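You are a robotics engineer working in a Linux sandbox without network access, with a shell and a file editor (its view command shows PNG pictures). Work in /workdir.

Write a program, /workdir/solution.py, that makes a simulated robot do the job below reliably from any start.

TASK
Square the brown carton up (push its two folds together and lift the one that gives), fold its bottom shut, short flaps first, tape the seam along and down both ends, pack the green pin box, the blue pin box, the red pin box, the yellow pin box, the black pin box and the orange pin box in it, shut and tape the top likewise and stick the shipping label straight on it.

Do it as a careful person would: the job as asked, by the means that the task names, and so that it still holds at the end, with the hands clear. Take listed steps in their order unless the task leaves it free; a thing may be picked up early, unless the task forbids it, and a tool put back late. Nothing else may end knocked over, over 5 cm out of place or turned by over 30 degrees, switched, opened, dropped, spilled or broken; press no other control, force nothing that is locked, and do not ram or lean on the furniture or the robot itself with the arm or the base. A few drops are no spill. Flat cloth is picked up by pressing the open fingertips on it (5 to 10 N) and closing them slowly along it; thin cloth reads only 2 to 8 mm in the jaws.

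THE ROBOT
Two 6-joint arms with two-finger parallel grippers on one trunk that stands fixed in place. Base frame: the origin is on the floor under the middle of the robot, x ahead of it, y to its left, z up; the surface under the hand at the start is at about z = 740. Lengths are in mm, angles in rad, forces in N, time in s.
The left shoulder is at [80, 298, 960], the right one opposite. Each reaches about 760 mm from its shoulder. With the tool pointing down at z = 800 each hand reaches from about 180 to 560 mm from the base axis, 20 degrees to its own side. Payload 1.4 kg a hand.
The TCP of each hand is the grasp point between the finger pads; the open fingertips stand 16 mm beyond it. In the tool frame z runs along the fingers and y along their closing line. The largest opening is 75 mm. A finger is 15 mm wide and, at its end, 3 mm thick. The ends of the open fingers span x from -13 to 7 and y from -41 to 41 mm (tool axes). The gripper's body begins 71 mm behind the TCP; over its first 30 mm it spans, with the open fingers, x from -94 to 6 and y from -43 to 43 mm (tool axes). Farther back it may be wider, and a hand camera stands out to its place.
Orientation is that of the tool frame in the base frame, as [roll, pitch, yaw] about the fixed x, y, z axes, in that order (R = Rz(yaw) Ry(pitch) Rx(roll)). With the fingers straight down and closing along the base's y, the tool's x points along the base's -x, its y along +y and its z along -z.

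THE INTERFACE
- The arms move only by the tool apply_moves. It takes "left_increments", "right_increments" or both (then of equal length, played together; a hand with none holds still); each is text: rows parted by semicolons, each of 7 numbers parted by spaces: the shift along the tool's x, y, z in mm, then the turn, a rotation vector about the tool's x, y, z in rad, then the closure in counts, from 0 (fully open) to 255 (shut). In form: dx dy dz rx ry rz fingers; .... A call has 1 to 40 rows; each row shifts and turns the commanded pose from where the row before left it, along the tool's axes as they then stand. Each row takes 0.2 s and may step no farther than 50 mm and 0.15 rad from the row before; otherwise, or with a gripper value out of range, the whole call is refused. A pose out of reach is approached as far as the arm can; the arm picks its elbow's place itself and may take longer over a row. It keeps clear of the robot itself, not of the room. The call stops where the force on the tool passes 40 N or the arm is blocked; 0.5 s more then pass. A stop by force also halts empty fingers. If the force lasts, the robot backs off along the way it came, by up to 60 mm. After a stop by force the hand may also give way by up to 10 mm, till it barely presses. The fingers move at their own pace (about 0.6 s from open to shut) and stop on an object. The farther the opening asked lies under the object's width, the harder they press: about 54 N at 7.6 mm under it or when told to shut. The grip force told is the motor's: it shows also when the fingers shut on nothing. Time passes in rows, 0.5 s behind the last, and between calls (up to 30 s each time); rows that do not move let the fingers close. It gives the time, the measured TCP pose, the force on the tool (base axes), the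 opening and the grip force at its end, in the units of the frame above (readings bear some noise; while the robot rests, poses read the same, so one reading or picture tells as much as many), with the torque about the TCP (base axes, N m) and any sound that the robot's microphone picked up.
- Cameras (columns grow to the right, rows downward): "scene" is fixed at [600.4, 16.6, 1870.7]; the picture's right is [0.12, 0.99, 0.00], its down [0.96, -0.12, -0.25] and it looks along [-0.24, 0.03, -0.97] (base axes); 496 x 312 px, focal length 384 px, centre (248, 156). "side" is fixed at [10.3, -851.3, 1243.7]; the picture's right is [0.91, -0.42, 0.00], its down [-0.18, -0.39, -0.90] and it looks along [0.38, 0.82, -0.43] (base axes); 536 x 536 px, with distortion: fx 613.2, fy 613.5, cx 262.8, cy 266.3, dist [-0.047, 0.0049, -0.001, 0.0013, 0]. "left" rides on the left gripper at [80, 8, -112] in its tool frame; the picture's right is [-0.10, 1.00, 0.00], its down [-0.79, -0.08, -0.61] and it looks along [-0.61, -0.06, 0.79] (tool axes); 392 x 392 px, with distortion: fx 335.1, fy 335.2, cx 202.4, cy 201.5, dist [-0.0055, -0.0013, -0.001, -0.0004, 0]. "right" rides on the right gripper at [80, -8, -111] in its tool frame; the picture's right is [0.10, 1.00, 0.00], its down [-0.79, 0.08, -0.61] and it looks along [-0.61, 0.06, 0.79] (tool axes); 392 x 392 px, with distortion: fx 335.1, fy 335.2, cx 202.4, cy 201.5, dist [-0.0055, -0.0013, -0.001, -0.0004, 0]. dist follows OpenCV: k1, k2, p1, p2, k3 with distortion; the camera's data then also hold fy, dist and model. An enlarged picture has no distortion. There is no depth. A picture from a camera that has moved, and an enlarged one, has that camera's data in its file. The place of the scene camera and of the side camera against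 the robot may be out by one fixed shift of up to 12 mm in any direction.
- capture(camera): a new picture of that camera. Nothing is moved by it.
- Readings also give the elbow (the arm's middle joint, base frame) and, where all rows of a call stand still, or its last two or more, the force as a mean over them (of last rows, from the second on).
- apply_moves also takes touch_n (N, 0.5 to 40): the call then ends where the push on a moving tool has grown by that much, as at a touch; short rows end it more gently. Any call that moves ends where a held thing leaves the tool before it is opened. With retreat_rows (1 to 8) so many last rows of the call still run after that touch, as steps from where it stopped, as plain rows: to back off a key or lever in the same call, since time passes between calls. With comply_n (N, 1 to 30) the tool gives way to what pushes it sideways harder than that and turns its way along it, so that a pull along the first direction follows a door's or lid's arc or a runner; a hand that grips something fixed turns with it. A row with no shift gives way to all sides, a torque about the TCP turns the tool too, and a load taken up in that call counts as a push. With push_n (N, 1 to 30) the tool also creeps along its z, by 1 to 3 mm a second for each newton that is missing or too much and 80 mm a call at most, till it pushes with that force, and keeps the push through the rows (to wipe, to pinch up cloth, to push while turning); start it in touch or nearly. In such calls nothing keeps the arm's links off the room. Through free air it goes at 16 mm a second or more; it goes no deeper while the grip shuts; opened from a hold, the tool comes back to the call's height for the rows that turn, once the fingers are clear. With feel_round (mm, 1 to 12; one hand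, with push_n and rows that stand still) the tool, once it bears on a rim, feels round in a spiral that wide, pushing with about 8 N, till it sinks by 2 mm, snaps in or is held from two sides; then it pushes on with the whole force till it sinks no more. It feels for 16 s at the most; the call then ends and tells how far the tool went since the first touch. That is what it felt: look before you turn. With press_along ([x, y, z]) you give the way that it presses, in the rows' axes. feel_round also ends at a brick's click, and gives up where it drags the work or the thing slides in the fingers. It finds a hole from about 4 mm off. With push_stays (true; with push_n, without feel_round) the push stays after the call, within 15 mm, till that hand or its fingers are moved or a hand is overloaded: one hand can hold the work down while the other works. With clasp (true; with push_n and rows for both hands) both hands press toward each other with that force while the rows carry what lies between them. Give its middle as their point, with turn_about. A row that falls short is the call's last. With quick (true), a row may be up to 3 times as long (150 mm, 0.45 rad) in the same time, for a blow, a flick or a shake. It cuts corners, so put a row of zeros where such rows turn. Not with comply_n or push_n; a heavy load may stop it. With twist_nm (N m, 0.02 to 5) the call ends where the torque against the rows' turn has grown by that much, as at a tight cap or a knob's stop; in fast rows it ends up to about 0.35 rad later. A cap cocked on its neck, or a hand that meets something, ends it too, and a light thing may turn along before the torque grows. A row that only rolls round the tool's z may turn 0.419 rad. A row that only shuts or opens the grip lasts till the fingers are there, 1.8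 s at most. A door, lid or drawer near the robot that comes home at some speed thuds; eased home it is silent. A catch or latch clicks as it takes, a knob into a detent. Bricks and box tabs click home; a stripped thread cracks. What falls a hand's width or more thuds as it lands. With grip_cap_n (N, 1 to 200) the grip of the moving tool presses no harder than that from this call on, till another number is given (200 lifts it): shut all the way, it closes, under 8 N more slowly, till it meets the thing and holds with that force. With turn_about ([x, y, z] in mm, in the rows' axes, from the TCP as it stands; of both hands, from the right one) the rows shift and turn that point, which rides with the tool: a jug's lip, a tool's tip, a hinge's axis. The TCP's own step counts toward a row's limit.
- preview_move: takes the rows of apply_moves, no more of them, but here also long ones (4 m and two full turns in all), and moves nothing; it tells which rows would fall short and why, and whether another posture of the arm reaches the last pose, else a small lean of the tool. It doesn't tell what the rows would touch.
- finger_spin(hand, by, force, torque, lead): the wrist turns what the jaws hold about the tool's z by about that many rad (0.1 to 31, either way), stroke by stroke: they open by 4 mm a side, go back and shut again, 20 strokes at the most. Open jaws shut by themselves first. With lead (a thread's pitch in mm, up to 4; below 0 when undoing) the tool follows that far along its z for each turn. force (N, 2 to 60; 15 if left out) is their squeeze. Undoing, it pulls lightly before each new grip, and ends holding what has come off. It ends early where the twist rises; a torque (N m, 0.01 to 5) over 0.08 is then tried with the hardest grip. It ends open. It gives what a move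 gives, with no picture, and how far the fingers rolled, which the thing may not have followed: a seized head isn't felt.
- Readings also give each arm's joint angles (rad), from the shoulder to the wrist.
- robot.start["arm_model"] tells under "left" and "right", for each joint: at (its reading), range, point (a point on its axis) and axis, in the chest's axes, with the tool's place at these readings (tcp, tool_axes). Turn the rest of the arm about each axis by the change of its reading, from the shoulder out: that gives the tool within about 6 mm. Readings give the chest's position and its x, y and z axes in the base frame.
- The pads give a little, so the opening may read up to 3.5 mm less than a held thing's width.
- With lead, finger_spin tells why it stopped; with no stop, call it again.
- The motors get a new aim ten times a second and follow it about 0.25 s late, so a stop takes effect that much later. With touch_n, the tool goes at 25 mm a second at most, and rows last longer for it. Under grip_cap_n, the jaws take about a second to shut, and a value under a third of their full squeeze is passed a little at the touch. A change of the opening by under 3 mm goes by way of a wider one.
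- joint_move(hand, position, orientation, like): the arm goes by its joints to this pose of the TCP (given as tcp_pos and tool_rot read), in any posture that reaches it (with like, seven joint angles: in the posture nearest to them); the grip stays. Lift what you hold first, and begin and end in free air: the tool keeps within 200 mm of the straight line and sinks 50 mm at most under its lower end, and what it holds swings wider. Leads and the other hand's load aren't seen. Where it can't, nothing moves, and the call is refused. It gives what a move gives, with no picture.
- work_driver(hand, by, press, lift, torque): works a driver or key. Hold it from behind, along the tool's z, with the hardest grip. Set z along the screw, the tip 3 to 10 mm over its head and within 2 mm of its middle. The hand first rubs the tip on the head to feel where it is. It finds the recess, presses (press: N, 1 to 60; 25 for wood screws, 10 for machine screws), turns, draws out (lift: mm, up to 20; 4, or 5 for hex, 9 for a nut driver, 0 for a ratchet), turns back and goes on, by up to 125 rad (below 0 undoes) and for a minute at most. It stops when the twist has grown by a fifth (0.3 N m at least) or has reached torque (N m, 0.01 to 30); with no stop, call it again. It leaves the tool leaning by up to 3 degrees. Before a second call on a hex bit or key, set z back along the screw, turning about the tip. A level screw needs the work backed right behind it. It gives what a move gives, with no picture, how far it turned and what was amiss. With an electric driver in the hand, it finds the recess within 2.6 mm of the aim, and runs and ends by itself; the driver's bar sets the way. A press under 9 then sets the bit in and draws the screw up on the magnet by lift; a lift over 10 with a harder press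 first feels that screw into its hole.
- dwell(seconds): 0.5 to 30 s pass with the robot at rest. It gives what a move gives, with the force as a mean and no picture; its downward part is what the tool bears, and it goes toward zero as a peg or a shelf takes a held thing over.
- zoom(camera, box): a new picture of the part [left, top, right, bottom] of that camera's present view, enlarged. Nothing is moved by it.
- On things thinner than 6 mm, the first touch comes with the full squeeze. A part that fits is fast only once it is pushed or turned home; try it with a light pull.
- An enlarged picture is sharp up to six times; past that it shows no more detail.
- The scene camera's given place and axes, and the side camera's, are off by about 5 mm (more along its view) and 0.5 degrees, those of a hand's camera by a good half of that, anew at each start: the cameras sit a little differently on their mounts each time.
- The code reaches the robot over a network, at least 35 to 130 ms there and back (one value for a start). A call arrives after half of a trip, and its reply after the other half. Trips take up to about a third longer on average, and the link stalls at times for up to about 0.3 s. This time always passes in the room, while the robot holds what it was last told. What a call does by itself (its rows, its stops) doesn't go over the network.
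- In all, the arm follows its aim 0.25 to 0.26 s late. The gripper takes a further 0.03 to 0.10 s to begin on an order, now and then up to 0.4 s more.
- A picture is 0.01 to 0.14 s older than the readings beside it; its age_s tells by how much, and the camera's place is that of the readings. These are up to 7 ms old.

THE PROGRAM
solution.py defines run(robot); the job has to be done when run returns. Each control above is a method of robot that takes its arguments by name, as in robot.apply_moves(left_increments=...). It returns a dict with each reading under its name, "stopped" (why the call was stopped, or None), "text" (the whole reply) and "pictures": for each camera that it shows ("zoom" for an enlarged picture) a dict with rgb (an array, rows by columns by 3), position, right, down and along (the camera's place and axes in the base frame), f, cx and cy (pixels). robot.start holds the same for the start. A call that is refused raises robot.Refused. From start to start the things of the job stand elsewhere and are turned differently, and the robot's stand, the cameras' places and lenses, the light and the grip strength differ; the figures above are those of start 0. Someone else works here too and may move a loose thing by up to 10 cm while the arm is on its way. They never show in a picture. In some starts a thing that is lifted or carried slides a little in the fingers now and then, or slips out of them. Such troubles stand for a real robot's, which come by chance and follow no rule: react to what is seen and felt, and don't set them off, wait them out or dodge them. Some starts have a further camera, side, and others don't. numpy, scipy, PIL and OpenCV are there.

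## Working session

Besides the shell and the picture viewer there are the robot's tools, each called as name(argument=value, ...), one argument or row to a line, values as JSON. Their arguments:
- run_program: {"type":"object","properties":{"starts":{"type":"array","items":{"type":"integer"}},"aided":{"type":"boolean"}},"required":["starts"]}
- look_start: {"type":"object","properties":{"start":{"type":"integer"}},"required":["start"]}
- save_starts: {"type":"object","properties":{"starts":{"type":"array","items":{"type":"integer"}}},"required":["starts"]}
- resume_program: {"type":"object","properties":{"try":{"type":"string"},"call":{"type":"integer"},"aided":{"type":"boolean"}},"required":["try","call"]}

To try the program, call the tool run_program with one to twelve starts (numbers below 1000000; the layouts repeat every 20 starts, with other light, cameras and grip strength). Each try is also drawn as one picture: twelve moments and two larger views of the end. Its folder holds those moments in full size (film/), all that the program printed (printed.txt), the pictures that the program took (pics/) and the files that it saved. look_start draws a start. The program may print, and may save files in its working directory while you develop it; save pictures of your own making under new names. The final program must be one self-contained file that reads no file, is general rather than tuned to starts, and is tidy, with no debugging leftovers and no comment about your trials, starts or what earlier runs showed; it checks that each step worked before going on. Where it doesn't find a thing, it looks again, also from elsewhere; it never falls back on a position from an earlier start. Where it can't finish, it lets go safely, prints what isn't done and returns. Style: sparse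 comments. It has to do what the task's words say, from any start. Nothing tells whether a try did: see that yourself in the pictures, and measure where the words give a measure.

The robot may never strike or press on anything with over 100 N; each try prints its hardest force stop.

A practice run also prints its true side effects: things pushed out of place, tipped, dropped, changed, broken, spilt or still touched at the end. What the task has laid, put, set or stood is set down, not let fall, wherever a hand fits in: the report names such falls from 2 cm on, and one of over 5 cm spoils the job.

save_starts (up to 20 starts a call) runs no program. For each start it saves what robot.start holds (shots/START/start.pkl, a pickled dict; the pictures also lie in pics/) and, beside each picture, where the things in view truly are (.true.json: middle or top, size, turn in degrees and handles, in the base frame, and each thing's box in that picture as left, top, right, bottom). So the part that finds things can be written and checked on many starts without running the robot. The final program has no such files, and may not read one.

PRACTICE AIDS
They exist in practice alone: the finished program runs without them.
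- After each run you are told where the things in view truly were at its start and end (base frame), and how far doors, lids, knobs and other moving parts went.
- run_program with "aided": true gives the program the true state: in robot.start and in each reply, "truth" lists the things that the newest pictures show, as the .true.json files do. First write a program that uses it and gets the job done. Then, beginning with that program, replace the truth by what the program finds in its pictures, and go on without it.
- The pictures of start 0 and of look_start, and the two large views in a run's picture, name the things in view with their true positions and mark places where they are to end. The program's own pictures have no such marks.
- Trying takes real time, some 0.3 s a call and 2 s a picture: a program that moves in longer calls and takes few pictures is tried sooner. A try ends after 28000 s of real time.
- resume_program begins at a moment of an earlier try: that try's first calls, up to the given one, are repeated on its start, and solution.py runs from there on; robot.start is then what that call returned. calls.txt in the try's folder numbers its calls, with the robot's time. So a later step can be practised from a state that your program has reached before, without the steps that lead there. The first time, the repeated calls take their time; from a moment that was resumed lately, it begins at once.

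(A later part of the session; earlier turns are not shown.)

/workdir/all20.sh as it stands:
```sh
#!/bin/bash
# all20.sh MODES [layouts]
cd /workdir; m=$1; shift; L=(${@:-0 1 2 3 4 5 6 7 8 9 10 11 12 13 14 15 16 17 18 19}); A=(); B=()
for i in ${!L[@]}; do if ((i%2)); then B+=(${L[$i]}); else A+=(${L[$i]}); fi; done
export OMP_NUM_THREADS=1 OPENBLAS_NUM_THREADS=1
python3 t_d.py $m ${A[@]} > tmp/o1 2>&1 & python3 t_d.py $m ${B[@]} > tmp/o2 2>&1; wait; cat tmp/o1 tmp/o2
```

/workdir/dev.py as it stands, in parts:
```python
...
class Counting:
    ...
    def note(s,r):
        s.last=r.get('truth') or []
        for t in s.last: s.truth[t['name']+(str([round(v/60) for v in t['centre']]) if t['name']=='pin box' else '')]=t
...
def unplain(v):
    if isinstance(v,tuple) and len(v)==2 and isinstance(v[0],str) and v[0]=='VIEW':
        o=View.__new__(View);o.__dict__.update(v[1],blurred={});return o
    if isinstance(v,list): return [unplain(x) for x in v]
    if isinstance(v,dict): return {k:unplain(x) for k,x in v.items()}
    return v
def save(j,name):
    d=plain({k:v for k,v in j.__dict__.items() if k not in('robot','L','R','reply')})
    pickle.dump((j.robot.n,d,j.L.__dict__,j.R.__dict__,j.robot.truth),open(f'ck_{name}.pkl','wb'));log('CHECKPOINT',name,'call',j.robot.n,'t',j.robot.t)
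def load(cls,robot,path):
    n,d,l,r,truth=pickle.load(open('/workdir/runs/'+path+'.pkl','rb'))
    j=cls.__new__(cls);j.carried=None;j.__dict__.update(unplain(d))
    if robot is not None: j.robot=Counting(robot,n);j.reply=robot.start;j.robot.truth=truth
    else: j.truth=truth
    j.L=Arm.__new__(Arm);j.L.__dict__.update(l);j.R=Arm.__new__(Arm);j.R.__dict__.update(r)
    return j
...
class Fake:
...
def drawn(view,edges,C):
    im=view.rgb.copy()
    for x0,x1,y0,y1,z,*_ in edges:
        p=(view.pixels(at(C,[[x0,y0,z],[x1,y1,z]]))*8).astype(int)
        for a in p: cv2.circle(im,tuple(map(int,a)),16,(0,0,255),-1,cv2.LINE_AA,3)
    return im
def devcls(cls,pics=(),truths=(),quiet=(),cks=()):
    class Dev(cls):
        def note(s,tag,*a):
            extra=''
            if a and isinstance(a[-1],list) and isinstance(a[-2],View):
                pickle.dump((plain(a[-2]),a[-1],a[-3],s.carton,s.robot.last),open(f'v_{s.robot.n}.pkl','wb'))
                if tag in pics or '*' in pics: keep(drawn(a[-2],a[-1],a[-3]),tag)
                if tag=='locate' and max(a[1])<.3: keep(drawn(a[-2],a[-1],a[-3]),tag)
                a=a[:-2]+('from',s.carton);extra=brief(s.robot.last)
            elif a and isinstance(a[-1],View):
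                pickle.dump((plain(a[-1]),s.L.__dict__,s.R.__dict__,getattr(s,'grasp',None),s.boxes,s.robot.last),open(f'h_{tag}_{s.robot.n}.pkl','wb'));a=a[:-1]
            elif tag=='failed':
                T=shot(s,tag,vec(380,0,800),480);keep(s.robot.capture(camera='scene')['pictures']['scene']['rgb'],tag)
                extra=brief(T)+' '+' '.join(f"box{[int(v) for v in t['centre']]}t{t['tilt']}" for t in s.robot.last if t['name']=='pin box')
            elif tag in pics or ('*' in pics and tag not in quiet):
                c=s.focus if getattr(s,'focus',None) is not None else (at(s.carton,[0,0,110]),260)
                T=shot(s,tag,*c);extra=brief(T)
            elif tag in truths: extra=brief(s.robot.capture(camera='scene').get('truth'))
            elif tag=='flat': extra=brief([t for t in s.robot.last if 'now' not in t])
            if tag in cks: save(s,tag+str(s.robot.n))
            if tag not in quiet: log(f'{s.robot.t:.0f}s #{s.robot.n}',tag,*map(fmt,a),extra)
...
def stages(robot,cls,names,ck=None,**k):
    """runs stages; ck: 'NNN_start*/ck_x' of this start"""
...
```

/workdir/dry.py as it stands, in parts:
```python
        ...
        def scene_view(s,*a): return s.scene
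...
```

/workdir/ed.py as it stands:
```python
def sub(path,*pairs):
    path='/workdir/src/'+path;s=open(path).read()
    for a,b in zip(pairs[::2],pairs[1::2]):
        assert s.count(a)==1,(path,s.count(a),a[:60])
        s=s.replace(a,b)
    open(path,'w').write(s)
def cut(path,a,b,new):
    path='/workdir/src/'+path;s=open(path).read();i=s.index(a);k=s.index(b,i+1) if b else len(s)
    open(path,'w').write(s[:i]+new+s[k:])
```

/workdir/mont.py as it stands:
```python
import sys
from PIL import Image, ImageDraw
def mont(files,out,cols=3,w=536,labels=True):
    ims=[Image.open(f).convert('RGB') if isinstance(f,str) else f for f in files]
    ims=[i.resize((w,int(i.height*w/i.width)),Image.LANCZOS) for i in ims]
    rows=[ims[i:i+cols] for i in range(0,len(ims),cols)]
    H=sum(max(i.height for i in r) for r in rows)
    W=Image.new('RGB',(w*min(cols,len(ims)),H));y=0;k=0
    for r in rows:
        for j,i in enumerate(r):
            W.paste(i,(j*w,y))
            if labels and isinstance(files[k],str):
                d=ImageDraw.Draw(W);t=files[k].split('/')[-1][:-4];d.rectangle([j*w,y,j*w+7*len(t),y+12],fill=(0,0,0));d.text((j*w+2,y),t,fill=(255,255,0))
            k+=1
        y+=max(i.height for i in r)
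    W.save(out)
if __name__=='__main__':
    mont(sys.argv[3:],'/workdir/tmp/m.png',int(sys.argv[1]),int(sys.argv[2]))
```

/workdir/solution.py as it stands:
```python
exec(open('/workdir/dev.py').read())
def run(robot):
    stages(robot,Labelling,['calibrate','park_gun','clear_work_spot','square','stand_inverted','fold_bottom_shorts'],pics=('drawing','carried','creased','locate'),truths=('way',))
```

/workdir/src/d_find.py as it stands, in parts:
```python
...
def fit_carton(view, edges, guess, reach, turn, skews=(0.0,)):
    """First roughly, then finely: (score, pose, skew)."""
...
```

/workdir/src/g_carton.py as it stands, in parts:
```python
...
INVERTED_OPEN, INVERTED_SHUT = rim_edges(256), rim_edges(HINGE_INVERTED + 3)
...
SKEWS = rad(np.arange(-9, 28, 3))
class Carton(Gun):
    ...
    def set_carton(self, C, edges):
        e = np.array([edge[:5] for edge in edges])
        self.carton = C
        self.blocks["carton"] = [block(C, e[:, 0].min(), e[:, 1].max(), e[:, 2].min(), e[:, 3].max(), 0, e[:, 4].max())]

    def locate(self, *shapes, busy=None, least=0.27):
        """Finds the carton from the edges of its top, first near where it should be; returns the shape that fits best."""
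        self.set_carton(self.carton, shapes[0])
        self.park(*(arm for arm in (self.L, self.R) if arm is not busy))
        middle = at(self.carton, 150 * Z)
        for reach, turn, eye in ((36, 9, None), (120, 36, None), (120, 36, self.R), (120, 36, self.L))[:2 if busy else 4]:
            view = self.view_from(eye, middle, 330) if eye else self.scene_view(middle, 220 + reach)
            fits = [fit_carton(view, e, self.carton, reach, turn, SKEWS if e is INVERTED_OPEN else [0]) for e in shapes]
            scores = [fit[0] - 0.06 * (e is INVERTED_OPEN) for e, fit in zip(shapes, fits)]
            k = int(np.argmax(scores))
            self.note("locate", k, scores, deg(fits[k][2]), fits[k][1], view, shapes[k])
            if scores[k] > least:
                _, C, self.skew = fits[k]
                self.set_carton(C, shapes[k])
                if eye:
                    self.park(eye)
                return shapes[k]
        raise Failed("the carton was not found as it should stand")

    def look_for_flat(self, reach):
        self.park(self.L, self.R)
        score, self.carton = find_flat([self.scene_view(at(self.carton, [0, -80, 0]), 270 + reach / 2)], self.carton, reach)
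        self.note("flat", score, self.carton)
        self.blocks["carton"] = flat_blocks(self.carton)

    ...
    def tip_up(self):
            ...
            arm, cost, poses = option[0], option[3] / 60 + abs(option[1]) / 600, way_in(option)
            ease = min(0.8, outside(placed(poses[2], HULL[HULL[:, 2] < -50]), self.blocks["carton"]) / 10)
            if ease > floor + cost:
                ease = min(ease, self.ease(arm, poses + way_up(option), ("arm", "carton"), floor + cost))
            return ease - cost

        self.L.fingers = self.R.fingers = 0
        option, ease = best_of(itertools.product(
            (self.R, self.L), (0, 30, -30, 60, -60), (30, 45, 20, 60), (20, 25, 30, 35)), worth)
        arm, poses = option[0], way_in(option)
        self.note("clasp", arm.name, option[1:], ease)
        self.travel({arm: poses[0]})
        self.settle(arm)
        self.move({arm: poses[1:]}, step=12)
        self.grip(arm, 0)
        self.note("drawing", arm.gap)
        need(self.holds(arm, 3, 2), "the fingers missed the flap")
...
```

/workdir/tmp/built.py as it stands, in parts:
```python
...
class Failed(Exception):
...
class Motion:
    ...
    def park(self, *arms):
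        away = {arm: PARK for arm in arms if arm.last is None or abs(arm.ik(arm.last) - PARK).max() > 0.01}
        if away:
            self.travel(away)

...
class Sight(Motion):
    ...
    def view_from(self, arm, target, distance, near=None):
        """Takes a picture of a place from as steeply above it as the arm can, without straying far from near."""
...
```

```bash
cd /workdir && cat > tmp/t.py <<'EOF'
exec(open('/workdir/dev.py').read())
v,e,C,C0,T=pickle.load(open('runs/056_start17/v_95.pkl','rb'));v=unplain(v)
Image.fromarray(drawn(v,e,C)).save('tmp/a.png')
EOF
python3 tmp/t.py; ls runs/056_start17 | head -30; python3 mont.py 3 520 tmp/a.png runs/056_start17/s0[1-3]*; for k in 12 17 18; do grep -h " locate " runs/053_start$k/log.txt | awk '{printf "%s%s ",$4,$5}'; echo; done
```

```text
calls.txt
ck_calibrate.pkl
ck_clear_work_spot.pkl
ck_park_gun.pkl
ck_square.pkl
film
film.png
h_above_36.pkl
log.txt
pics
printed.txt
s01_locate.png
s02_drawing_side.png
s03_failed_side.png
s04_failed.png
s05_locate.png
s06_drawing_side.png
s07_carried_side.png
s08_locate.png
s09_locate.png
s10_locate.png
s11_locate.png
s12_locate.png
s13_locate.png
s14_locate.png
s15_locate.png
s16_failed_side.png
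s17_failed.png
s18_locate.png
s19_locate.png
0(0.35) 0(0.49) 0(0.42,0.36) 0(0.42) 0(0.42) 0(0.23) 0(0.37) 0(0.40) 0(0.42) 0(0.49) 0(0.50) 0(0.52) 0(0.53) 0(0.51) 0(0.50) 0(0.50) 0(0.51) 0(0.50) 0(0.52) 0(0.51) 0(0.50) 0(0.50) 0(0.39) 0(0.24) 0(0.39) 0(0.40) 0(0.39) 
0(0.35) 0(0.40) 0(0.35,0.26) 0(0.34) 0(0.38) 0(0.24) 0(0.36) 0(0.32) 0(0.28) 0(0.43) 0(0.43) 0(0.40) 0(0.40) 0(0.42) 0(0.42) 0(0.42) 0(0.43) 0(0.47) 0(0.47) 0(0.44) 0(0.42) 0(0.25) 0(0.36) 0(0.33) 0(0.35) 
0(0.27) 0(0.38) 0(0.38,0.25) 0(0.38) 0(0.39) 0(0.23) 0(0.32) 0(0.38) 0(0.29) 0(0.38) 0(0.38) 0(0.38) 0(0.38) 0(0.39) 0(0.42) 0(0.41) 0(0.41) 0(0.42) 0(0.42) 0(0.44) 0(0.44) 0(0.41) 0(0.26) 0(0.38) 0(0.33) 0(0.32) 
```

View /workdir/tmp/m.png

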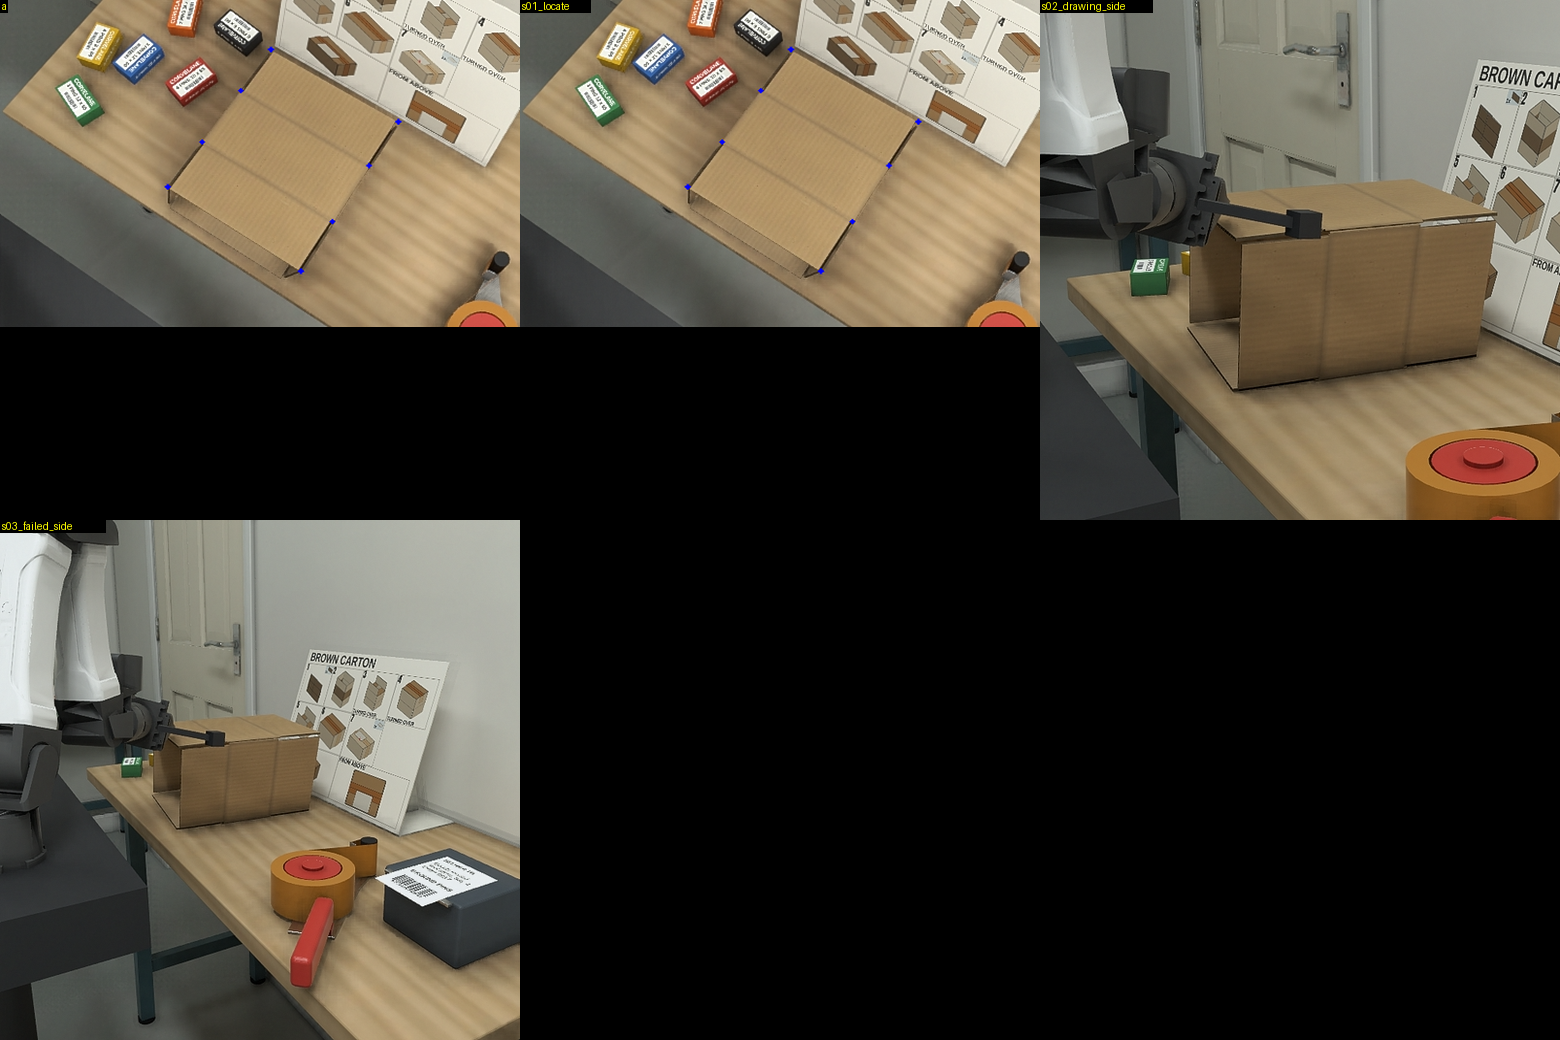

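```bash
cd /workdir && cat > tmp/e.py <<'EOF'
from ed import *
cut('g_carton.py','        middle = at(self.carton, 150 * Z)\n        for reach','    def look_for_flat','''        middle, fits = at(self.carton, 150 * Z), []
        for reach, turn, eye in ((36, 9, None), (120, 36, None), (120, 36, self.R), (120, 36, self.L))[:2 if busy else 4]:
            view = self.view_from(eye, middle, 330) if eye else self.scene_view(middle, 220 + reach)
            if eye:
                self.park(eye)
            for shape in shapes:
                loose = shape is INVERTED_OPEN
                score, C, skew = fit_carton(view, shape, self.carton, reach, turn, SKEWS if loose else [0])
                fits.append((score - 0.06 * loose, C, skew, shape))
            score, C, skew, shape = max(fits, key=lambda fit: fit[0])
            self.note("locate", shapes.index(shape), [f[0] for f in fits], deg(skew), C, view, shape)
            if score > least + 0.06 * (reach < 100 and not busy):
                self.set_carton(C, shape)
                self.skew = skew
                return shape
        raise Failed("the carton was not found as it should stand")

''')
sub('g_carton.py','(30, 45, 20, 60), (20, 25, 30, 35)','(30, 45, 20), (20, 25, 30, 35)')
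EOF
PYTHONPATH=. python3 tmp/e.py; sed -i "s/if tag=='locate' and max(a\[1\])<.3/if tag=='locate' and max(a[1])<.3 and a[0]==0/" dev.py; ./all20.sh qv 17 2| cut -c1-260; cat > solution.py <<'EOF'
exec(open('/workdir/dev.py').read())
def run(robot):
    stages(robot,Labelling,['calibrate','park_gun','clear_work_spot','square','stand_inverted','fold_bottom_shorts'],pics=('drawing','creased'),truths=('way','carried'))
EOF
```

```text
17 [651.6 -32.2] <422,-80,740|47.0>
   square 65s cpu2 l:red=3@open_flat:164
   stand_inverted 30s cpu1 mr=0.05@tip_up:378/j4 clasp('right',(0,45,20),(-0.19))
   fold_bottom_shorts 37s cpu1 arms=27@crease_shorts:492/24,27 clasp([((81.5,(55,50),0),0.92),((-81.5,(70,35),0),1.0)],0.92)
2 [475. -18.] <341,-157,740|27.1>
   move_gun 23s cpu0 r:gun=-3@lay_gun:130
   stand_inverted 28s cpu1 clasp('right',(30,45,25),0.33)
   fold_bottom_shorts 38s cpu1 arms=26@crease_shorts:492/24,27 clasp([((81.5,(70,35),0),(0.94)),((-81.5,(70,35),0),1.0)],(0.94))
```

run_program(
  starts=[0,1,2,4,7,10,15,17],
  aided=true,
)

```text
start 0: the program ran to its end; ended at 242 s after 148 calls; force stops 0; side effects: none; picture: runs/057_start0/film.png
truly, at the start (base frame, mm): brown carton middle [435.0, 86.0, 742.0], turned -84.0 degrees; pin box middle [315.0, 317.0, 755.0], turned -93.0 degrees; brown carton inside top [393.0, 82.0, 823.0], turned -84.0 degrees; pin box middle [355.0, 459.0, 755.0], turned -163.0 degrees; pin box middle [396.0, 262.0, 755.0], turned -49.0 degrees; pin box middle [507.0, 438.0, 755.0], turned -114.0 degrees; pin box middle [525.0, 305.0, 755.0], turned -119.0 degrees; pin box middle [601.0, 437.0, 755.0], turned -71.0 degrees; shipping label middle [326.0, -472.0, 815.0], turned -85.0 degrees; brown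 carton front bottom flap middle [347.0, 78.0, 742.0], turned to 0.0 degrees (shut 90.0, open 0.0); brown carton left bottom flap middle [347.0, 108.0, 748.0], turned to 0.0 degrees (shut 90.0, open 0.0); brown carton back bottom flap middle [362.0, -81.0, 751.0], turned to 0.0 degrees (shut 90.0, open 0.0); brown carton right bottom flap middle [369.0, -111.0, 745.0], turned to -0.0 degrees (shut 90.0, open 0.0); brown carton left wall middle [432.0, 116.0, 748.0], turned to 2.0 degrees (shut 90.0, open 0.0); brown carton back wall middle [451.0, -73.0, 751.0], turned to 178.0 degrees (shut 90.0, open 0.0); brown carton right wall middle [454.0, -103.0, 745.0], turned to 2.0 degrees (shut 90.0, open 0.0)
truly, at the end (base frame, mm): brown carton middle [265.0, -38.0, 869.0], turned -90.0 degrees; pin box middle [315.0, 317.0, 755.0], turned -93.0 degrees; brown carton inside top [347.0, -38.0, 911.0], turned -90.0 degrees; pin box middle [355.0, 459.0, 755.0], turned -163.0 degrees; pin box middle [396.0, 262.0, 755.0], turned -49.0 degrees; pin box middle [507.0, 438.0, 755.0], turned -114.0 degrees; pin box middle [525.0, 305.0, 755.0], turned -119.0 degrees; pin box middle [601.0, 437.0, 755.0], turned -71.0 degrees; shipping label middle [326.0, -472.0, 815.0], turned -85.0 degrees; label feeder middle [352.0, -469.0, 777.0], turned -85.0 degrees; brown carton right wall middle [347.0, -152.0, 869.0], turned to 88.8 degrees (shut 90.0, open 0.0); brown carton right bottom flap middle [348.0, -111.0, 910.0], turned to 94.6 degrees (shut 90.0, open 0.0)
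truly, parts that move: brown carton front bottom flap turns from 90 (shut) to 0 (open) degrees: 0 at the start, -0.9 to 0.5 on the way, -0.9 at the end; brown carton left bottom flap turns from 90 (shut) to 0 (open) degrees: 0 at the start, 0 to 172 on the way, 95.4 at the end; brown carton back bottom flap turns from 90 (shut) to 0 (open) degrees: 0 at the start, -15.9 to 1.7 on the way, -2.2 at the end; brown carton right bottom flap turns from 90 (shut) to 0 (open) degrees: -0 at the start, -0 to 170.6 on the way, 94.6 at the end; brown carton left wall turns from 90 (shut) to 0 (open) degrees: 2 at the start, 2 to 101.7 on the way, 88.8 at the end; brown carton back wall turns from 90 (shut) to 0 (open) degrees: 178 at the start, 45 to 178 on the way, 91.2 at the end; brown carton right wall turns from 90 (shut) to 0 (open) degrees: 2 at the start, 2 to 135 on the way, 88.8 at the end; brown carton left top flap turns from 90 (shut) to 0 (open) degrees: 0 at the start, 0 to 0 on the way, 0 at the end

start 1: the program ran to its end; ended at 222 s after 141 calls; force stops 0; side effects: none; picture: runs/057_start1/film.png
truly, at the start (base frame, mm): brown carton middle [378.0, 80.0, 742.0], turned -90.0 degrees; pin box middle [650.0, 338.0, 755.0], turned -124.0 degrees; brown carton inside top [336.0, 80.0, 823.0], turned -90.0 degrees; pin box middle [545.0, 404.0, 755.0], turned 3.0 degrees; pin box middle [390.0, 318.0, 755.0], turned 109.0 degrees; pin box middle [310.0, 333.0, 755.0], turned -103.0 degrees; pin box middle [513.0, 264.0, 755.0], turned -161.0 degrees; pin box middle [433.0, 435.0, 755.0], turned -45.0 degrees; shipping label middle [405.0, -471.0, 815.0], turned -82.0 degrees; brown carton back bottom flap middle [289.0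, -80.0, 751.0], turned to 0.0 degrees (shut 90.0, open 0.0); brown carton right bottom flap middle [293.0, -110.0, 745.0], turned to -0.0 degrees (shut 90.0, open 0.0); brown carton front bottom flap middle [289.0, 80.0, 742.0], turned to 0.0 degrees (shut 90.0, open 0.0); brown carton back wall middle [378.0, -80.0, 751.0], turned to 178.0 degrees (shut 90.0, open 0.0); brown carton left bottom flap middle [293.0, 110.0, 748.0], turned to 0.0 degrees (shut 90.0, open 0.0); brown carton right wall middle [378.0, -111.0, 745.0], turned to 2.0 degrees (shut 90.0, open 0.0); brown carton left wall middle [378.0, 110.0, 748.0], turned to 2.0 degrees (shut 90.0, open 0.0)
truly, at the end (base frame, mm): brown carton middle [264.0, -47.0, 869.0], turned -89.0 degrees; pin box middle [650.0, 338.0, 755.0], turned -124.0 degrees; brown carton inside top [345.0, -46.0, 911.0], turned -89.0 degrees; pin box middle [545.0, 404.0, 755.0], turned 3.0 degrees; pin box middle [390.0, 318.0, 755.0], turned 109.0 degrees; pin box middle [310.0, 333.0, 755.0], turned -103.0 degrees; pin box middle [514.0, 268.0, 755.0], turned -164.0 degrees; pin box middle [433.0, 435.0, 755.0], turned -45.0 degrees; shipping label middle [405.0, -471.0, 815.0], turned -82.0 degrees; label feeder middle [431.0, -468.0, 777.0], turned -82.0 degrees; brown carton right wall middle [347.0, -159.0, 869.0], turned to 89.2 degrees (shut 90.0, open 0.0); brown carton right bottom flap middle [347.0, -118.0, 910.0], turned to 95.2 degrees (shut 90.0, open 0.0)
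truly, parts that move: brown carton back bottom flap turns from 90 (shut) to 0 (open) degrees: 0 at the start, -12.9 to 2.4 on the way, -1.9 at the end; brown carton right bottom flap turns from 90 (shut) to 0 (open) degrees: -0 at the start, -0 to 170.8 on the way, 95.2 at the end; brown carton front bottom flap turns from 90 (shut) to 0 (open) degrees: 0 at the start, 0 to 1.2 on the way, 0.4 at the end; brown carton back wall turns from 90 (shut) to 0 (open) degrees: 178 at the start, 45 to 178 on the way, 89.5 at the end; brown carton left bottom flap turns from 90 (shut) to 0 (open) degrees: 0 at the start, 0 to 172 on the way, 96.6 at the end; brown carton right wall turns from 90 (shut) to 0 (open) degrees: 2 at the start, 2 to 135 on the way, 89.2 at the end; brown carton left wall turns from 90 (shut) to 0 (open) degrees: 2 at the start, 2 to 101.3 on the way, 89.2 at the end; brown carton left top flap turns from 90 (shut) to 0 (open) degrees: 0 at the start, 0 to 1.3 on the way, 1.2 at the end

start 2: the program ran to its end; ended at 124 s after 91 calls; force stops 1, the hardest at 40 N; side effects: pk gun is still touched; picture: runs/057_start2/film.png
truly, at the start (base frame, mm): brown carton middle [334.0, 56.0, 742.0], turned -86.0 degrees; pin box middle [253.0, 223.0, 755.0], turned -28.0 degrees; brown carton inside top [292.0, 53.0, 823.0], turned -86.0 degrees; pin box middle [357.0, 432.0, 755.0], turned -26.0 degrees; pin box middle [356.0, 272.0, 755.0], turned 175.0 degrees; pin box middle [234.0, 397.0, 755.0], turned 14.0 degrees; pin box middle [459.0, 279.0, 755.0], turned -33.0 degrees; pin box middle [470.0, 378.0, 755.0], turned 120.0 degrees; shipping label middle [402.0, -497.0, 815.0], turned -111.0 degrees; brown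 carton front bottom flap middle [245.0, 50.0, 742.0], turned to 0.0 degrees (shut 90.0, open 0.0); brown carton left bottom flap middle [247.0, 80.0, 748.0], turned to 0.0 degrees (shut 90.0, open 0.0); brown carton left wall middle [332.0, 86.0, 748.0], turned to 2.0 degrees (shut 90.0, open 0.0); brown carton back bottom flap middle [256.0, -110.0, 751.0], turned to 0.0 degrees (shut 90.0, open 0.0); brown carton back wall middle [344.0, -104.0, 751.0], turned to 178.0 degrees (shut 90.0, open 0.0); brown carton right bottom flap middle [262.0, -139.0, 745.0], turned to -0.0 degrees (shut 90.0, open 0.0); brown carton right wall middle [346.0, -134.0, 745.0], turned to 2.0 degrees (shut 90.0, open 0.0)
truly, at the end (base frame, mm): brown carton middle [334.0, 56.0, 742.0], turned -86.0 degrees; pin box middle [253.0, 223.0, 755.0], turned -28.0 degrees; brown carton inside top [292.0, 53.0, 823.0], turned -86.0 degrees; pin box middle [357.0, 432.0, 755.0], turned -26.0 degrees; pin box middle [356.0, 272.0, 755.0], turned 175.0 degrees; pin box middle [234.0, 397.0, 755.0], turned 14.0 degrees; pin box middle [459.0, 279.0, 755.0], turned -33.0 degrees; pin box middle [470.0, 378.0, 755.0], turned 120.0 degrees; shipping label middle [402.0, -497.0, 815.0], turned -111.0 degrees; red tape gun middle [202.0, -472.0, 776.0], turned 37.0 degrees; label feeder middle [426.0, -506.0, 777.0], turned -111.0 degrees; brown carton right bottom flap middle [262.0, -139.0, 745.0], turned to -0.0 degrees (shut 90.0, open 0.0); brown carton back bottom flap middle [256.0, -110.0, 751.0], turned to 0.0 degrees (shut 90.0, open 0.0); brown carton right wall middle [346.0, -134.0, 745.0], turned to 2.0 degrees (shut 90.0, open 0.0)
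truly, parts that move: brown carton front bottom flap turns from 90 (shut) to 0 (open) degrees: 0 at the start, 0 to 0 on the way, 0 at the end; brown carton left bottom flap turns from 90 (shut) to 0 (open) degrees: 0 at the start, 0 to 0 on the way, 0 at the end; brown carton left wall turns from 90 (shut) to 0 (open) degrees: 2 at the start, 2 to 2 on the way, 2 at the end; brown carton back bottom flap turns from 90 (shut) to 0 (open) degrees: 0 at the start, 0 to 0 on the way, 0 at the end; brown carton back wall turns from 90 (shut) to 0 (open) degrees: 178 at the start, 178 to 178 on the way, 178 at the end; brown carton right bottom flap turns from 90 (shut) to 0 (open) degrees: -0 at the start, -0 to -0 on the way, -0 at the end; brown carton right wall turns from 90 (shut) to 0 (open) degrees: 2 at the start, 2 to 2 on the way, 2 at the end; brown carton left top flap turns from 90 (shut) to 0 (open) degrees: 0 at the start, 0 to 0 on the way, 0 at the end

start 4: the program ran to its end; ended at 260 s after 154 calls; force stops 0; side effects: none; picture: runs/057_start4/film.png
truly, at the start (base frame, mm): brown carton middle [304.0, -27.0, 742.0], turned -82.0 degrees; pin box middle [208.0, 188.0, 755.0], turned 95.0 degrees; brown carton inside top [262.0, -33.0, 823.0], turned -82.0 degrees; pin box middle [288.0, 354.0, 755.0], turned 60.0 degrees; pin box middle [316.0, 188.0, 755.0], turned 138.0 degrees; pin box middle [529.0, 258.0, 755.0], turned -24.0 degrees; pin box middle [435.0, 200.0, 755.0], turned -101.0 degrees; pin box middle [562.0, 366.0, 755.0], turned -151.0 degrees; shipping label middle [413.0, -562.0, 815.0], turned -109.0 degrees; brown carton left wall middle [300.0, 3.0, 748.0], turned to 2.0 degrees (shut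 90.0, open 0.0); brown carton left bottom flap middle [215.0, -9.0, 748.0], turned to 0.0 degrees (shut 90.0, open 0.0); brown carton front bottom flap middle [216.0, -39.0, 742.0], turned to 0.0 degrees (shut 90.0, open 0.0); brown carton left top flap middle [384.0, 14.0, 748.0], turned to 0.0 degrees (shut 90.0, open 0.0); brown carton front top flap middle [392.0, -15.0, 742.0], turned to 0.0 degrees (shut 90.0, open 0.0); brown carton back wall middle [326.0, -185.0, 751.0], turned to 178.0 degrees (shut 90.0, open 0.0); brown carton back bottom flap middle [238.0, -198.0, 751.0], turned to 0.0 degrees (shut 90.0, open 0.0)
truly, at the end (base frame, mm): brown carton middle [241.0, -45.0, 869.0], turned -87.0 degrees; pin box middle [208.0, 188.0, 755.0], turned 95.0 degrees; brown carton inside top [322.0, -41.0, 911.0], turned -87.0 degrees; pin box middle [288.0, 354.0, 755.0], turned 60.0 degrees; pin box middle [316.0, 188.0, 755.0], turned 138.0 degrees; pin box middle [529.0, 258.0, 755.0], turned -24.0 degrees; pin box middle [435.0, 200.0, 755.0], turned -101.0 degrees; pin box middle [562.0, 366.0, 755.0], turned -151.0 degrees; shipping label middle [413.0, -562.0, 815.0], turned -109.0 degrees; red tape gun middle [204.0, -520.0, 769.0], turned 35.0 degrees; label feeder middle [438.0, -571.0, 777.0], turned -109.0 degrees; brown carton right wall middle [328.0, -155.0, 869.0], turned to 88.2 degrees (shut 90.0, open 0.0); brown carton right bottom flap middle [327.0, -115.0, 909.0], turned to 96.3 degrees (shut 90.0, open 0.0)
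truly, parts that move: brown carton left wall turns from 90 (shut) to 0 (open) degrees: 2 at the start, 2 to 102.1 on the way, 88.2 at the end; brown carton left bottom flap turns from 90 (shut) to 0 (open) degrees: 0 at the start, 0 to 172 on the way, 97.7 at the end; brown carton front bottom flap turns from 90 (shut) to 0 (open) degrees: 0 at the start, 0 to 1 on the way, 0.8 at the end; brown carton left top flap turns from 90 (shut) to 0 (open) degrees: 0 at the start, 0 to 0 on the way, 0 at the end; brown carton front top flap turns from 90 (shut) to 0 (open) degrees: 0 at the start, 0 to 0.1 on the way, 0.1 at the end; brown carton back wall turns from 90 (shut) to 0 (open) degrees: 178 at the start, 45 to 178 on the way, 90.1 at the end; brown carton back bottom flap turns from 90 (shut) to 0 (open) degrees: 0 at the start, -23.2 to 1.3 on the way, -5 at the end; brown carton right bottom flap turns from 90 (shut) to 0 (open) degrees: -0 at the start, -0 to 169.9 on the way, 96.3 at the end

start 7: the program ran to its end; ended at 257 s after 156 calls; force stops 0; side effects: none; picture: runs/057_start7/film.png
truly, at the start (base frame, mm): brown carton middle [379.0, -47.0, 742.0], turned -93.0 degrees; pin box middle [588.0, 220.0, 755.0], turned 94.0 degrees; brown carton inside top [337.0, -44.0, 823.0], turned -93.0 degrees; pin box middle [243.0, 195.0, 755.0], turned 92.0 degrees; pin box middle [347.0, 143.0, 755.0], turned -10.0 degrees; pin box middle [337.0, 275.0, 755.0], turned -108.0 degrees; pin box middle [484.0, 204.0, 755.0], turned -18.0 degrees; pin box middle [426.0, 346.0, 755.0], turned 122.0 degrees; shipping label middle [295.0, -572.0, 815.0], turned -77.0 degrees; brown carton front bottom flap middle [290.0, -42.0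, 742.0], turned to 0.0 degrees (shut 90.0, open 0.0); brown carton back bottom flap middle [281.0, -201.0, 751.0], turned to 0.0 degrees (shut 90.0, open 0.0); brown carton left bottom flap middle [296.0, -12.0, 748.0], turned to 0.0 degrees (shut 90.0, open 0.0); brown carton back wall middle [370.0, -206.0, 751.0], turned to 178.0 degrees (shut 90.0, open 0.0); brown carton left wall middle [381.0, -17.0, 748.0], turned to 2.0 degrees (shut 90.0, open 0.0); brown carton front top flap middle [468.0, -52.0, 742.0], turned to 0.0 degrees (shut 90.0, open 0.0); brown carton left top flap middle [466.0, -22.0, 748.0], turned to 0.0 degrees (shut 90.0, open 0.0)
truly, at the end (base frame, mm): brown carton middle [259.0, -35.0, 869.0], turned -90.0 degrees; pin box middle [588.0, 220.0, 755.0], turned 94.0 degrees; brown carton inside top [341.0, -35.0, 911.0], turned -90.0 degrees; pin box middle [243.0, 195.0, 755.0], turned 92.0 degrees; pin box middle [251.0, 313.0, 755.0], turned 85.0 degrees; pin box middle [337.0, 275.0, 755.0], turned -108.0 degrees; pin box middle [484.0, 204.0, 755.0], turned -18.0 degrees; pin box middle [426.0, 346.0, 755.0], turned 122.0 degrees; shipping label middle [295.0, -572.0, 815.0], turned -77.0 degrees; label feeder middle [320.0, -566.0, 777.0], turned -77.0 degrees; brown carton right wall middle [341.0, -147.0, 869.0], turned to 89.6 degrees (shut 90.0, open 0.0); brown carton right bottom flap middle [341.0, -106.0, 909.0], turned to 96.1 degrees (shut 90.0, open 0.0); red tape gun middle [528.0, -536.0, 769.0], turned -105.0 degrees
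truly, parts that move: brown carton front bottom flap turns from 90 (shut) to 0 (open) degrees: 0 at the start, -1.1 to 0.3 on the way, -1.1 at the end; brown carton back bottom flap turns from 90 (shut) to 0 (open) degrees: 0 at the start, -16.4 to 1.7 on the way, -3.1 at the end; brown carton left bottom flap turns from 90 (shut) to 0 (open) degrees: 0 at the start, 0 to 172 on the way, 96.3 at the end; brown carton back wall turns from 90 (shut) to 0 (open) degrees: 178 at the start, 45 to 178 on the way, 90.4 at the end; brown carton left wall turns from 90 (shut) to 0 (open) degrees: 2 at the start, 2 to 135 on the way, 89.6 at the end; brown carton front top flap turns from 90 (shut) to 0 (open) degrees: 0 at the start, 0 to 0.4 on the way, 0.3 at the end; brown carton left top flap turns from 90 (shut) to 0 (open) degrees: 0 at the start, 0 to 0 on the way, 0 at the end; brown carton back top flap turns from 90 (shut) to 0 (open) degrees: 0 at the start, 0 to 0 on the way, 0 at the end

start 10: the program ran to its end; ended at 304 s after 195 calls; force stops 0; side effects: none; picture: runs/057_start10/film.png
truly, at the start (base frame, mm): pin box middle [309.0, 196.0, 755.0], turned -140.0 degrees; brown carton inside top [215.0, -90.0, 823.0], turned -91.0 degrees; pin box middle [227.0, 318.0, 755.0], turned -71.0 degrees; pin box middle [266.0, 92.0, 755.0], turned 180.0 degrees; pin box middle [320.0, 297.0, 755.0], turned -46.0 degrees; pin box middle [427.0, 37.0, 755.0], turned 91.0 degrees; pin box middle [519.0, 273.0, 755.0], turned 84.0 degrees; shipping label middle [354.0, -628.0, 815.0], turned -90.0 degrees; brown carton left wall middle [257.0, -60.0, 748.0], turned to 2.0 degrees (shut 90.0, open 0.0); brown carton left bottom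 flap middle [172.0, -59.0, 748.0], turned to 0.0 degrees (shut 90.0, open 0.0); brown carton left top flap middle [342.0, -62.0, 748.0], turned to 0.0 degrees (shut 90.0, open 0.0); brown carton front top flap middle [346.0, -92.0, 742.0], turned to 0.0 degrees (shut 90.0, open 0.0); brown carton back wall middle [254.0, -250.0, 751.0], turned to 178.0 degrees (shut 90.0, open 0.0); brown carton back bottom flap middle [165.0, -249.0, 751.0], turned to 0.0 degrees (shut 90.0, open 0.0); brown carton back top flap middle [343.0, -252.0, 751.0], turned to 0.0 degrees (shut 90.0, open 0.0); brown carton right wall middle [254.0, -281.0, 745.0], turned to 2.0 degrees (shut 90.0, open 0.0)
truly, at the end (base frame, mm): brown carton middle [251.0, -33.0, 869.0], turned -87.0 degrees; pin box middle [309.0, 196.0, 755.0], turned -140.0 degrees; brown carton inside top [333.0, -28.0, 911.0], turned -87.0 degrees; pin box middle [227.0, 318.0, 755.0], turned -71.0 degrees; pin box middle [414.0, 351.0, 755.0], turned -133.0 degrees; pin box middle [320.0, 297.0, 755.0], turned -46.0 degrees; pin box middle [439.0, 180.0, 755.0], turned -164.0 degrees; pin box middle [519.0, 273.0, 755.0], turned 84.0 degrees; shipping label middle [354.0, -628.0, 815.0], turned -90.0 degrees; label feeder middle [380.0, -627.0, 777.0], turned -90.0 degrees; brown carton right wall middle [339.0, -143.0, 869.0], turned to 87.6 degrees (shut 90.0, open 0.0); brown carton right bottom flap middle [338.0, -103.0, 907.0], turned to 98.2 degrees (shut 90.0, open 0.0)
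truly, parts that move: brown carton left wall turns from 90 (shut) to 0 (open) degrees: 2 at the start, 2 to 100.1 on the way, 87.6 at the end; brown carton left bottom flap turns from 90 (shut) to 0 (open) degrees: 0 at the start, 0 to 171 on the way, 97.4 at the end; brown carton left top flap turns from 90 (shut) to 0 (open) degrees: 0 at the start, 0 to 0 on the way, 0 at the end; brown carton front top flap turns from 90 (shut) to 0 (open) degrees: 0 at the start, 0 to 0.2 on the way, 0.1 at the end; brown carton back wall turns from 90 (shut) to 0 (open) degrees: 178 at the start, 45 to 178 on the way, 90.1 at the end; brown carton back bottom flap turns from 90 (shut) to 0 (open) degrees: 0 at the start, -22.5 to 1.5 on the way, -4.7 at the end; brown carton back top flap turns from 90 (shut) to 0 (open) degrees: 0 at the start, 0 to 0 on the way, 0 at the end; brown carton right wall turns from 90 (shut) to 0 (open) degrees: 2 at the start, 2 to 135 on the way, 87.6 at the end

start 15: the program ran to its end; ended at 241 s after 155 calls; force stops 0; side effects: none; picture: runs/057_start15/film.png
truly, at the start (base frame, mm): brown carton middle [321.0, -110.0, 742.0], turned -84.0 degrees; pin box middle [270.0, 356.0, 755.0], turned -1.0 degrees; brown carton inside top [279.0, -114.0, 823.0], turned -84.0 degrees; pin box middle [215.0, 266.0, 755.0], turned 0.0 degrees; pin box middle [366.0, 126.0, 755.0], turned -8.0 degrees; pin box middle [257.0, 178.0, 755.0], turned -174.0 degrees; pin box middle [545.0, 169.0, 755.0], turned 96.0 degrees; pin box middle [399.0, 295.0, 755.0], turned 83.0 degrees; shipping label middle [383.0, -643.0, 815.0], turned -77.0 degrees; brown carton left bottom flap middle [233.0, -89.0, 748.0], turned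 to 0.0 degrees (shut 90.0, open 0.0); brown carton left wall middle [318.0, -80.0, 748.0], turned to 2.0 degrees (shut 90.0, open 0.0); brown carton front bottom flap middle [233.0, -120.0, 742.0], turned to 0.0 degrees (shut 90.0, open 0.0); brown carton left top flap middle [402.0, -70.0, 748.0], turned to 0.0 degrees (shut 90.0, open 0.0); brown carton front top flap middle [409.0, -100.0, 742.0], turned to 0.0 degrees (shut 90.0, open 0.0); brown carton back bottom flap middle [250.0, -278.0, 751.0], turned to 0.0 degrees (shut 90.0, open 0.0); brown carton back wall middle [339.0, -269.0, 751.0], turned to 178.0 degrees (shut 90.0, open 0.0)
truly, at the end (base frame, mm): brown carton middle [251.0, -39.0, 869.0], turned -88.0 degrees; pin box middle [270.0, 356.0, 755.0], turned -1.0 degrees; brown carton inside top [333.0, -36.0, 911.0], turned -88.0 degrees; pin box middle [215.0, 266.0, 755.0], turned 0.0 degrees; pin box middle [410.0, 193.0, 755.0], turned 20.0 degrees; pin box middle [257.0, 178.0, 755.0], turned -174.0 degrees; pin box middle [545.0, 169.0, 755.0], turned 96.0 degrees; pin box middle [399.0, 295.0, 755.0], turned 83.0 degrees; shipping label middle [383.0, -643.0, 815.0], turned -77.0 degrees; red tape gun middle [254.0, -542.0, 769.0], turned 34.0 degrees; label feeder middle [408.0, -637.0, 777.0], turned -77.0 degrees; brown carton right wall middle [337.0, -149.0, 869.0], turned to 89.1 degrees (shut 90.0, open 0.0); brown carton right bottom flap middle [336.0, -108.0, 909.0], turned to 95.5 degrees (shut 90.0, open 0.0)
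truly, parts that move: brown carton left bottom flap turns from 90 (shut) to 0 (open) degrees: 0 at the start, 0 to 172 on the way, 95.8 at the end; brown carton left wall turns from 90 (shut) to 0 (open) degrees: 2 at the start, 2 to 100.5 on the way, 89.1 at the end; brown carton front bottom flap turns from 90 (shut) to 0 (open) degrees: 0 at the start, 0 to 0.9 on the way, 0.9 at the end; brown carton left top flap turns from 90 (shut) to 0 (open) degrees: 0 at the start, 0 to 0 on the way, 0 at the end; brown carton front top flap turns from 90 (shut) to 0 (open) degrees: 0 at the start, 0 to 0.1 on the way, 0.1 at the end; brown carton back bottom flap turns from 90 (shut) to 0 (open) degrees: 0 at the start, -28.7 to 1.7 on the way, -5.5 at the end; brown carton back wall turns from 90 (shut) to 0 (open) degrees: 178 at the start, 45 to 178 on the way, 90.2 at the end; brown carton right bottom flap turns from 90 (shut) to 0 (open) degrees: -0 at the start, -0 to 172 on the way, 95.5 at the end

start 17: the program ran to its end; ended at 250 s after 148 calls; force stops 0; side effects: none; picture: runs/057_start17/film.png
truly, at the start (base frame, mm): pin box middle [384.0, 397.0, 755.0], turned -110.0 degrees; brown carton inside top [433.0, 35.0, 823.0], turned -90.0 degrees; pin box middle [500.0, 363.0, 755.0], turned 173.0 degrees; pin box middle [514.0, 260.0, 755.0], turned -16.0 degrees; pin box middle [482.0, 434.0, 755.0], turned -168.0 degrees; pin box middle [636.0, 250.0, 755.0], turned 83.0 degrees; pin box middle [616.0, 351.0, 755.0], turned 25.0 degrees; shipping label middle [475.0, -495.0, 815.0], turned -90.0 degrees; brown carton front bottom flap middle [386.0, 35.0, 742.0], turned to 0.0 degrees (shut 90.0, open 0.0); brown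 carton left bottom flap middle [390.0, 65.0, 748.0], turned to 0.0 degrees (shut 90.0, open 0.0); brown carton back bottom flap middle [386.0, -125.0, 751.0], turned to 0.0 degrees (shut 90.0, open 0.0); brown carton right bottom flap middle [390.0, -155.0, 745.0], turned to -0.0 degrees (shut 90.0, open 0.0); brown carton left wall middle [475.0, 65.0, 748.0], turned to 2.0 degrees (shut 90.0, open 0.0); brown carton back wall middle [475.0, -125.0, 751.0], turned to 178.0 degrees (shut 90.0, open 0.0); brown carton right wall middle [475.0, -155.0, 745.0], turned to 2.0 degrees (shut 90.0, open 0.0); brown carton left top flap middle [560.0, 65.0, 748.0], turned to 0.0 degrees (shut 90.0, open 0.0)
truly, at the end (base frame, mm): brown carton middle [325.0, -34.0, 869.0], turned -89.0 degrees; pin box middle [384.0, 397.0, 755.0], turned -110.0 degrees; brown carton inside top [407.0, -32.0, 911.0], turned -89.0 degrees; pin box middle [500.0, 363.0, 755.0], turned 173.0 degrees; pin box middle [514.0, 260.0, 755.0], turned -16.0 degrees; pin box middle [482.0, 434.0, 755.0], turned -168.0 degrees; pin box middle [636.0, 250.0, 755.0], turned 83.0 degrees; pin box middle [616.0, 351.0, 755.0], turned 25.0 degrees; shipping label middle [475.0, -495.0, 815.0], turned -90.0 degrees; red tape gun middle [381.0, -392.0, 769.0], turned 45.0 degrees; label feeder middle [501.0, -495.0, 777.0], turned -90.0 degrees
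truly, parts that move: brown carton front bottom flap turns from 90 (shut) to 0 (open) degrees: 0 at the start, -1.2 to 0.5 on the way, -1 at the end; brown carton left bottom flap turns from 90 (shut) to 0 (open) degrees: 0 at the start, 0 to 172 on the way, 96.7 at the end; brown carton back bottom flap turns from 90 (shut) to 0 (open) degrees: 0 at the start, -10.8 to 2.6 on the way, 1.5 at the end; brown carton right bottom flap turns from 90 (shut) to 0 (open) degrees: -0 at the start, -0 to 165.1 on the way, 95.9 at the end; brown carton left wall turns from 90 (shut) to 0 (open) degrees: 2 at the start, 2 to 101.9 on the way, 88.5 at the end; brown carton back wall turns from 90 (shut) to 0 (open) degrees: 178 at the start, 45 to 178 on the way, 90.6 at the end; brown carton right wall turns from 90 (shut) to 0 (open) degrees: 2 at the start, 2 to 135 on the way, 88.5 at the end; brown carton left top flap turns from 90 (shut) to 0 (open) degrees: 0 at the start, 0 to 0 on the way, 0 at the end
```

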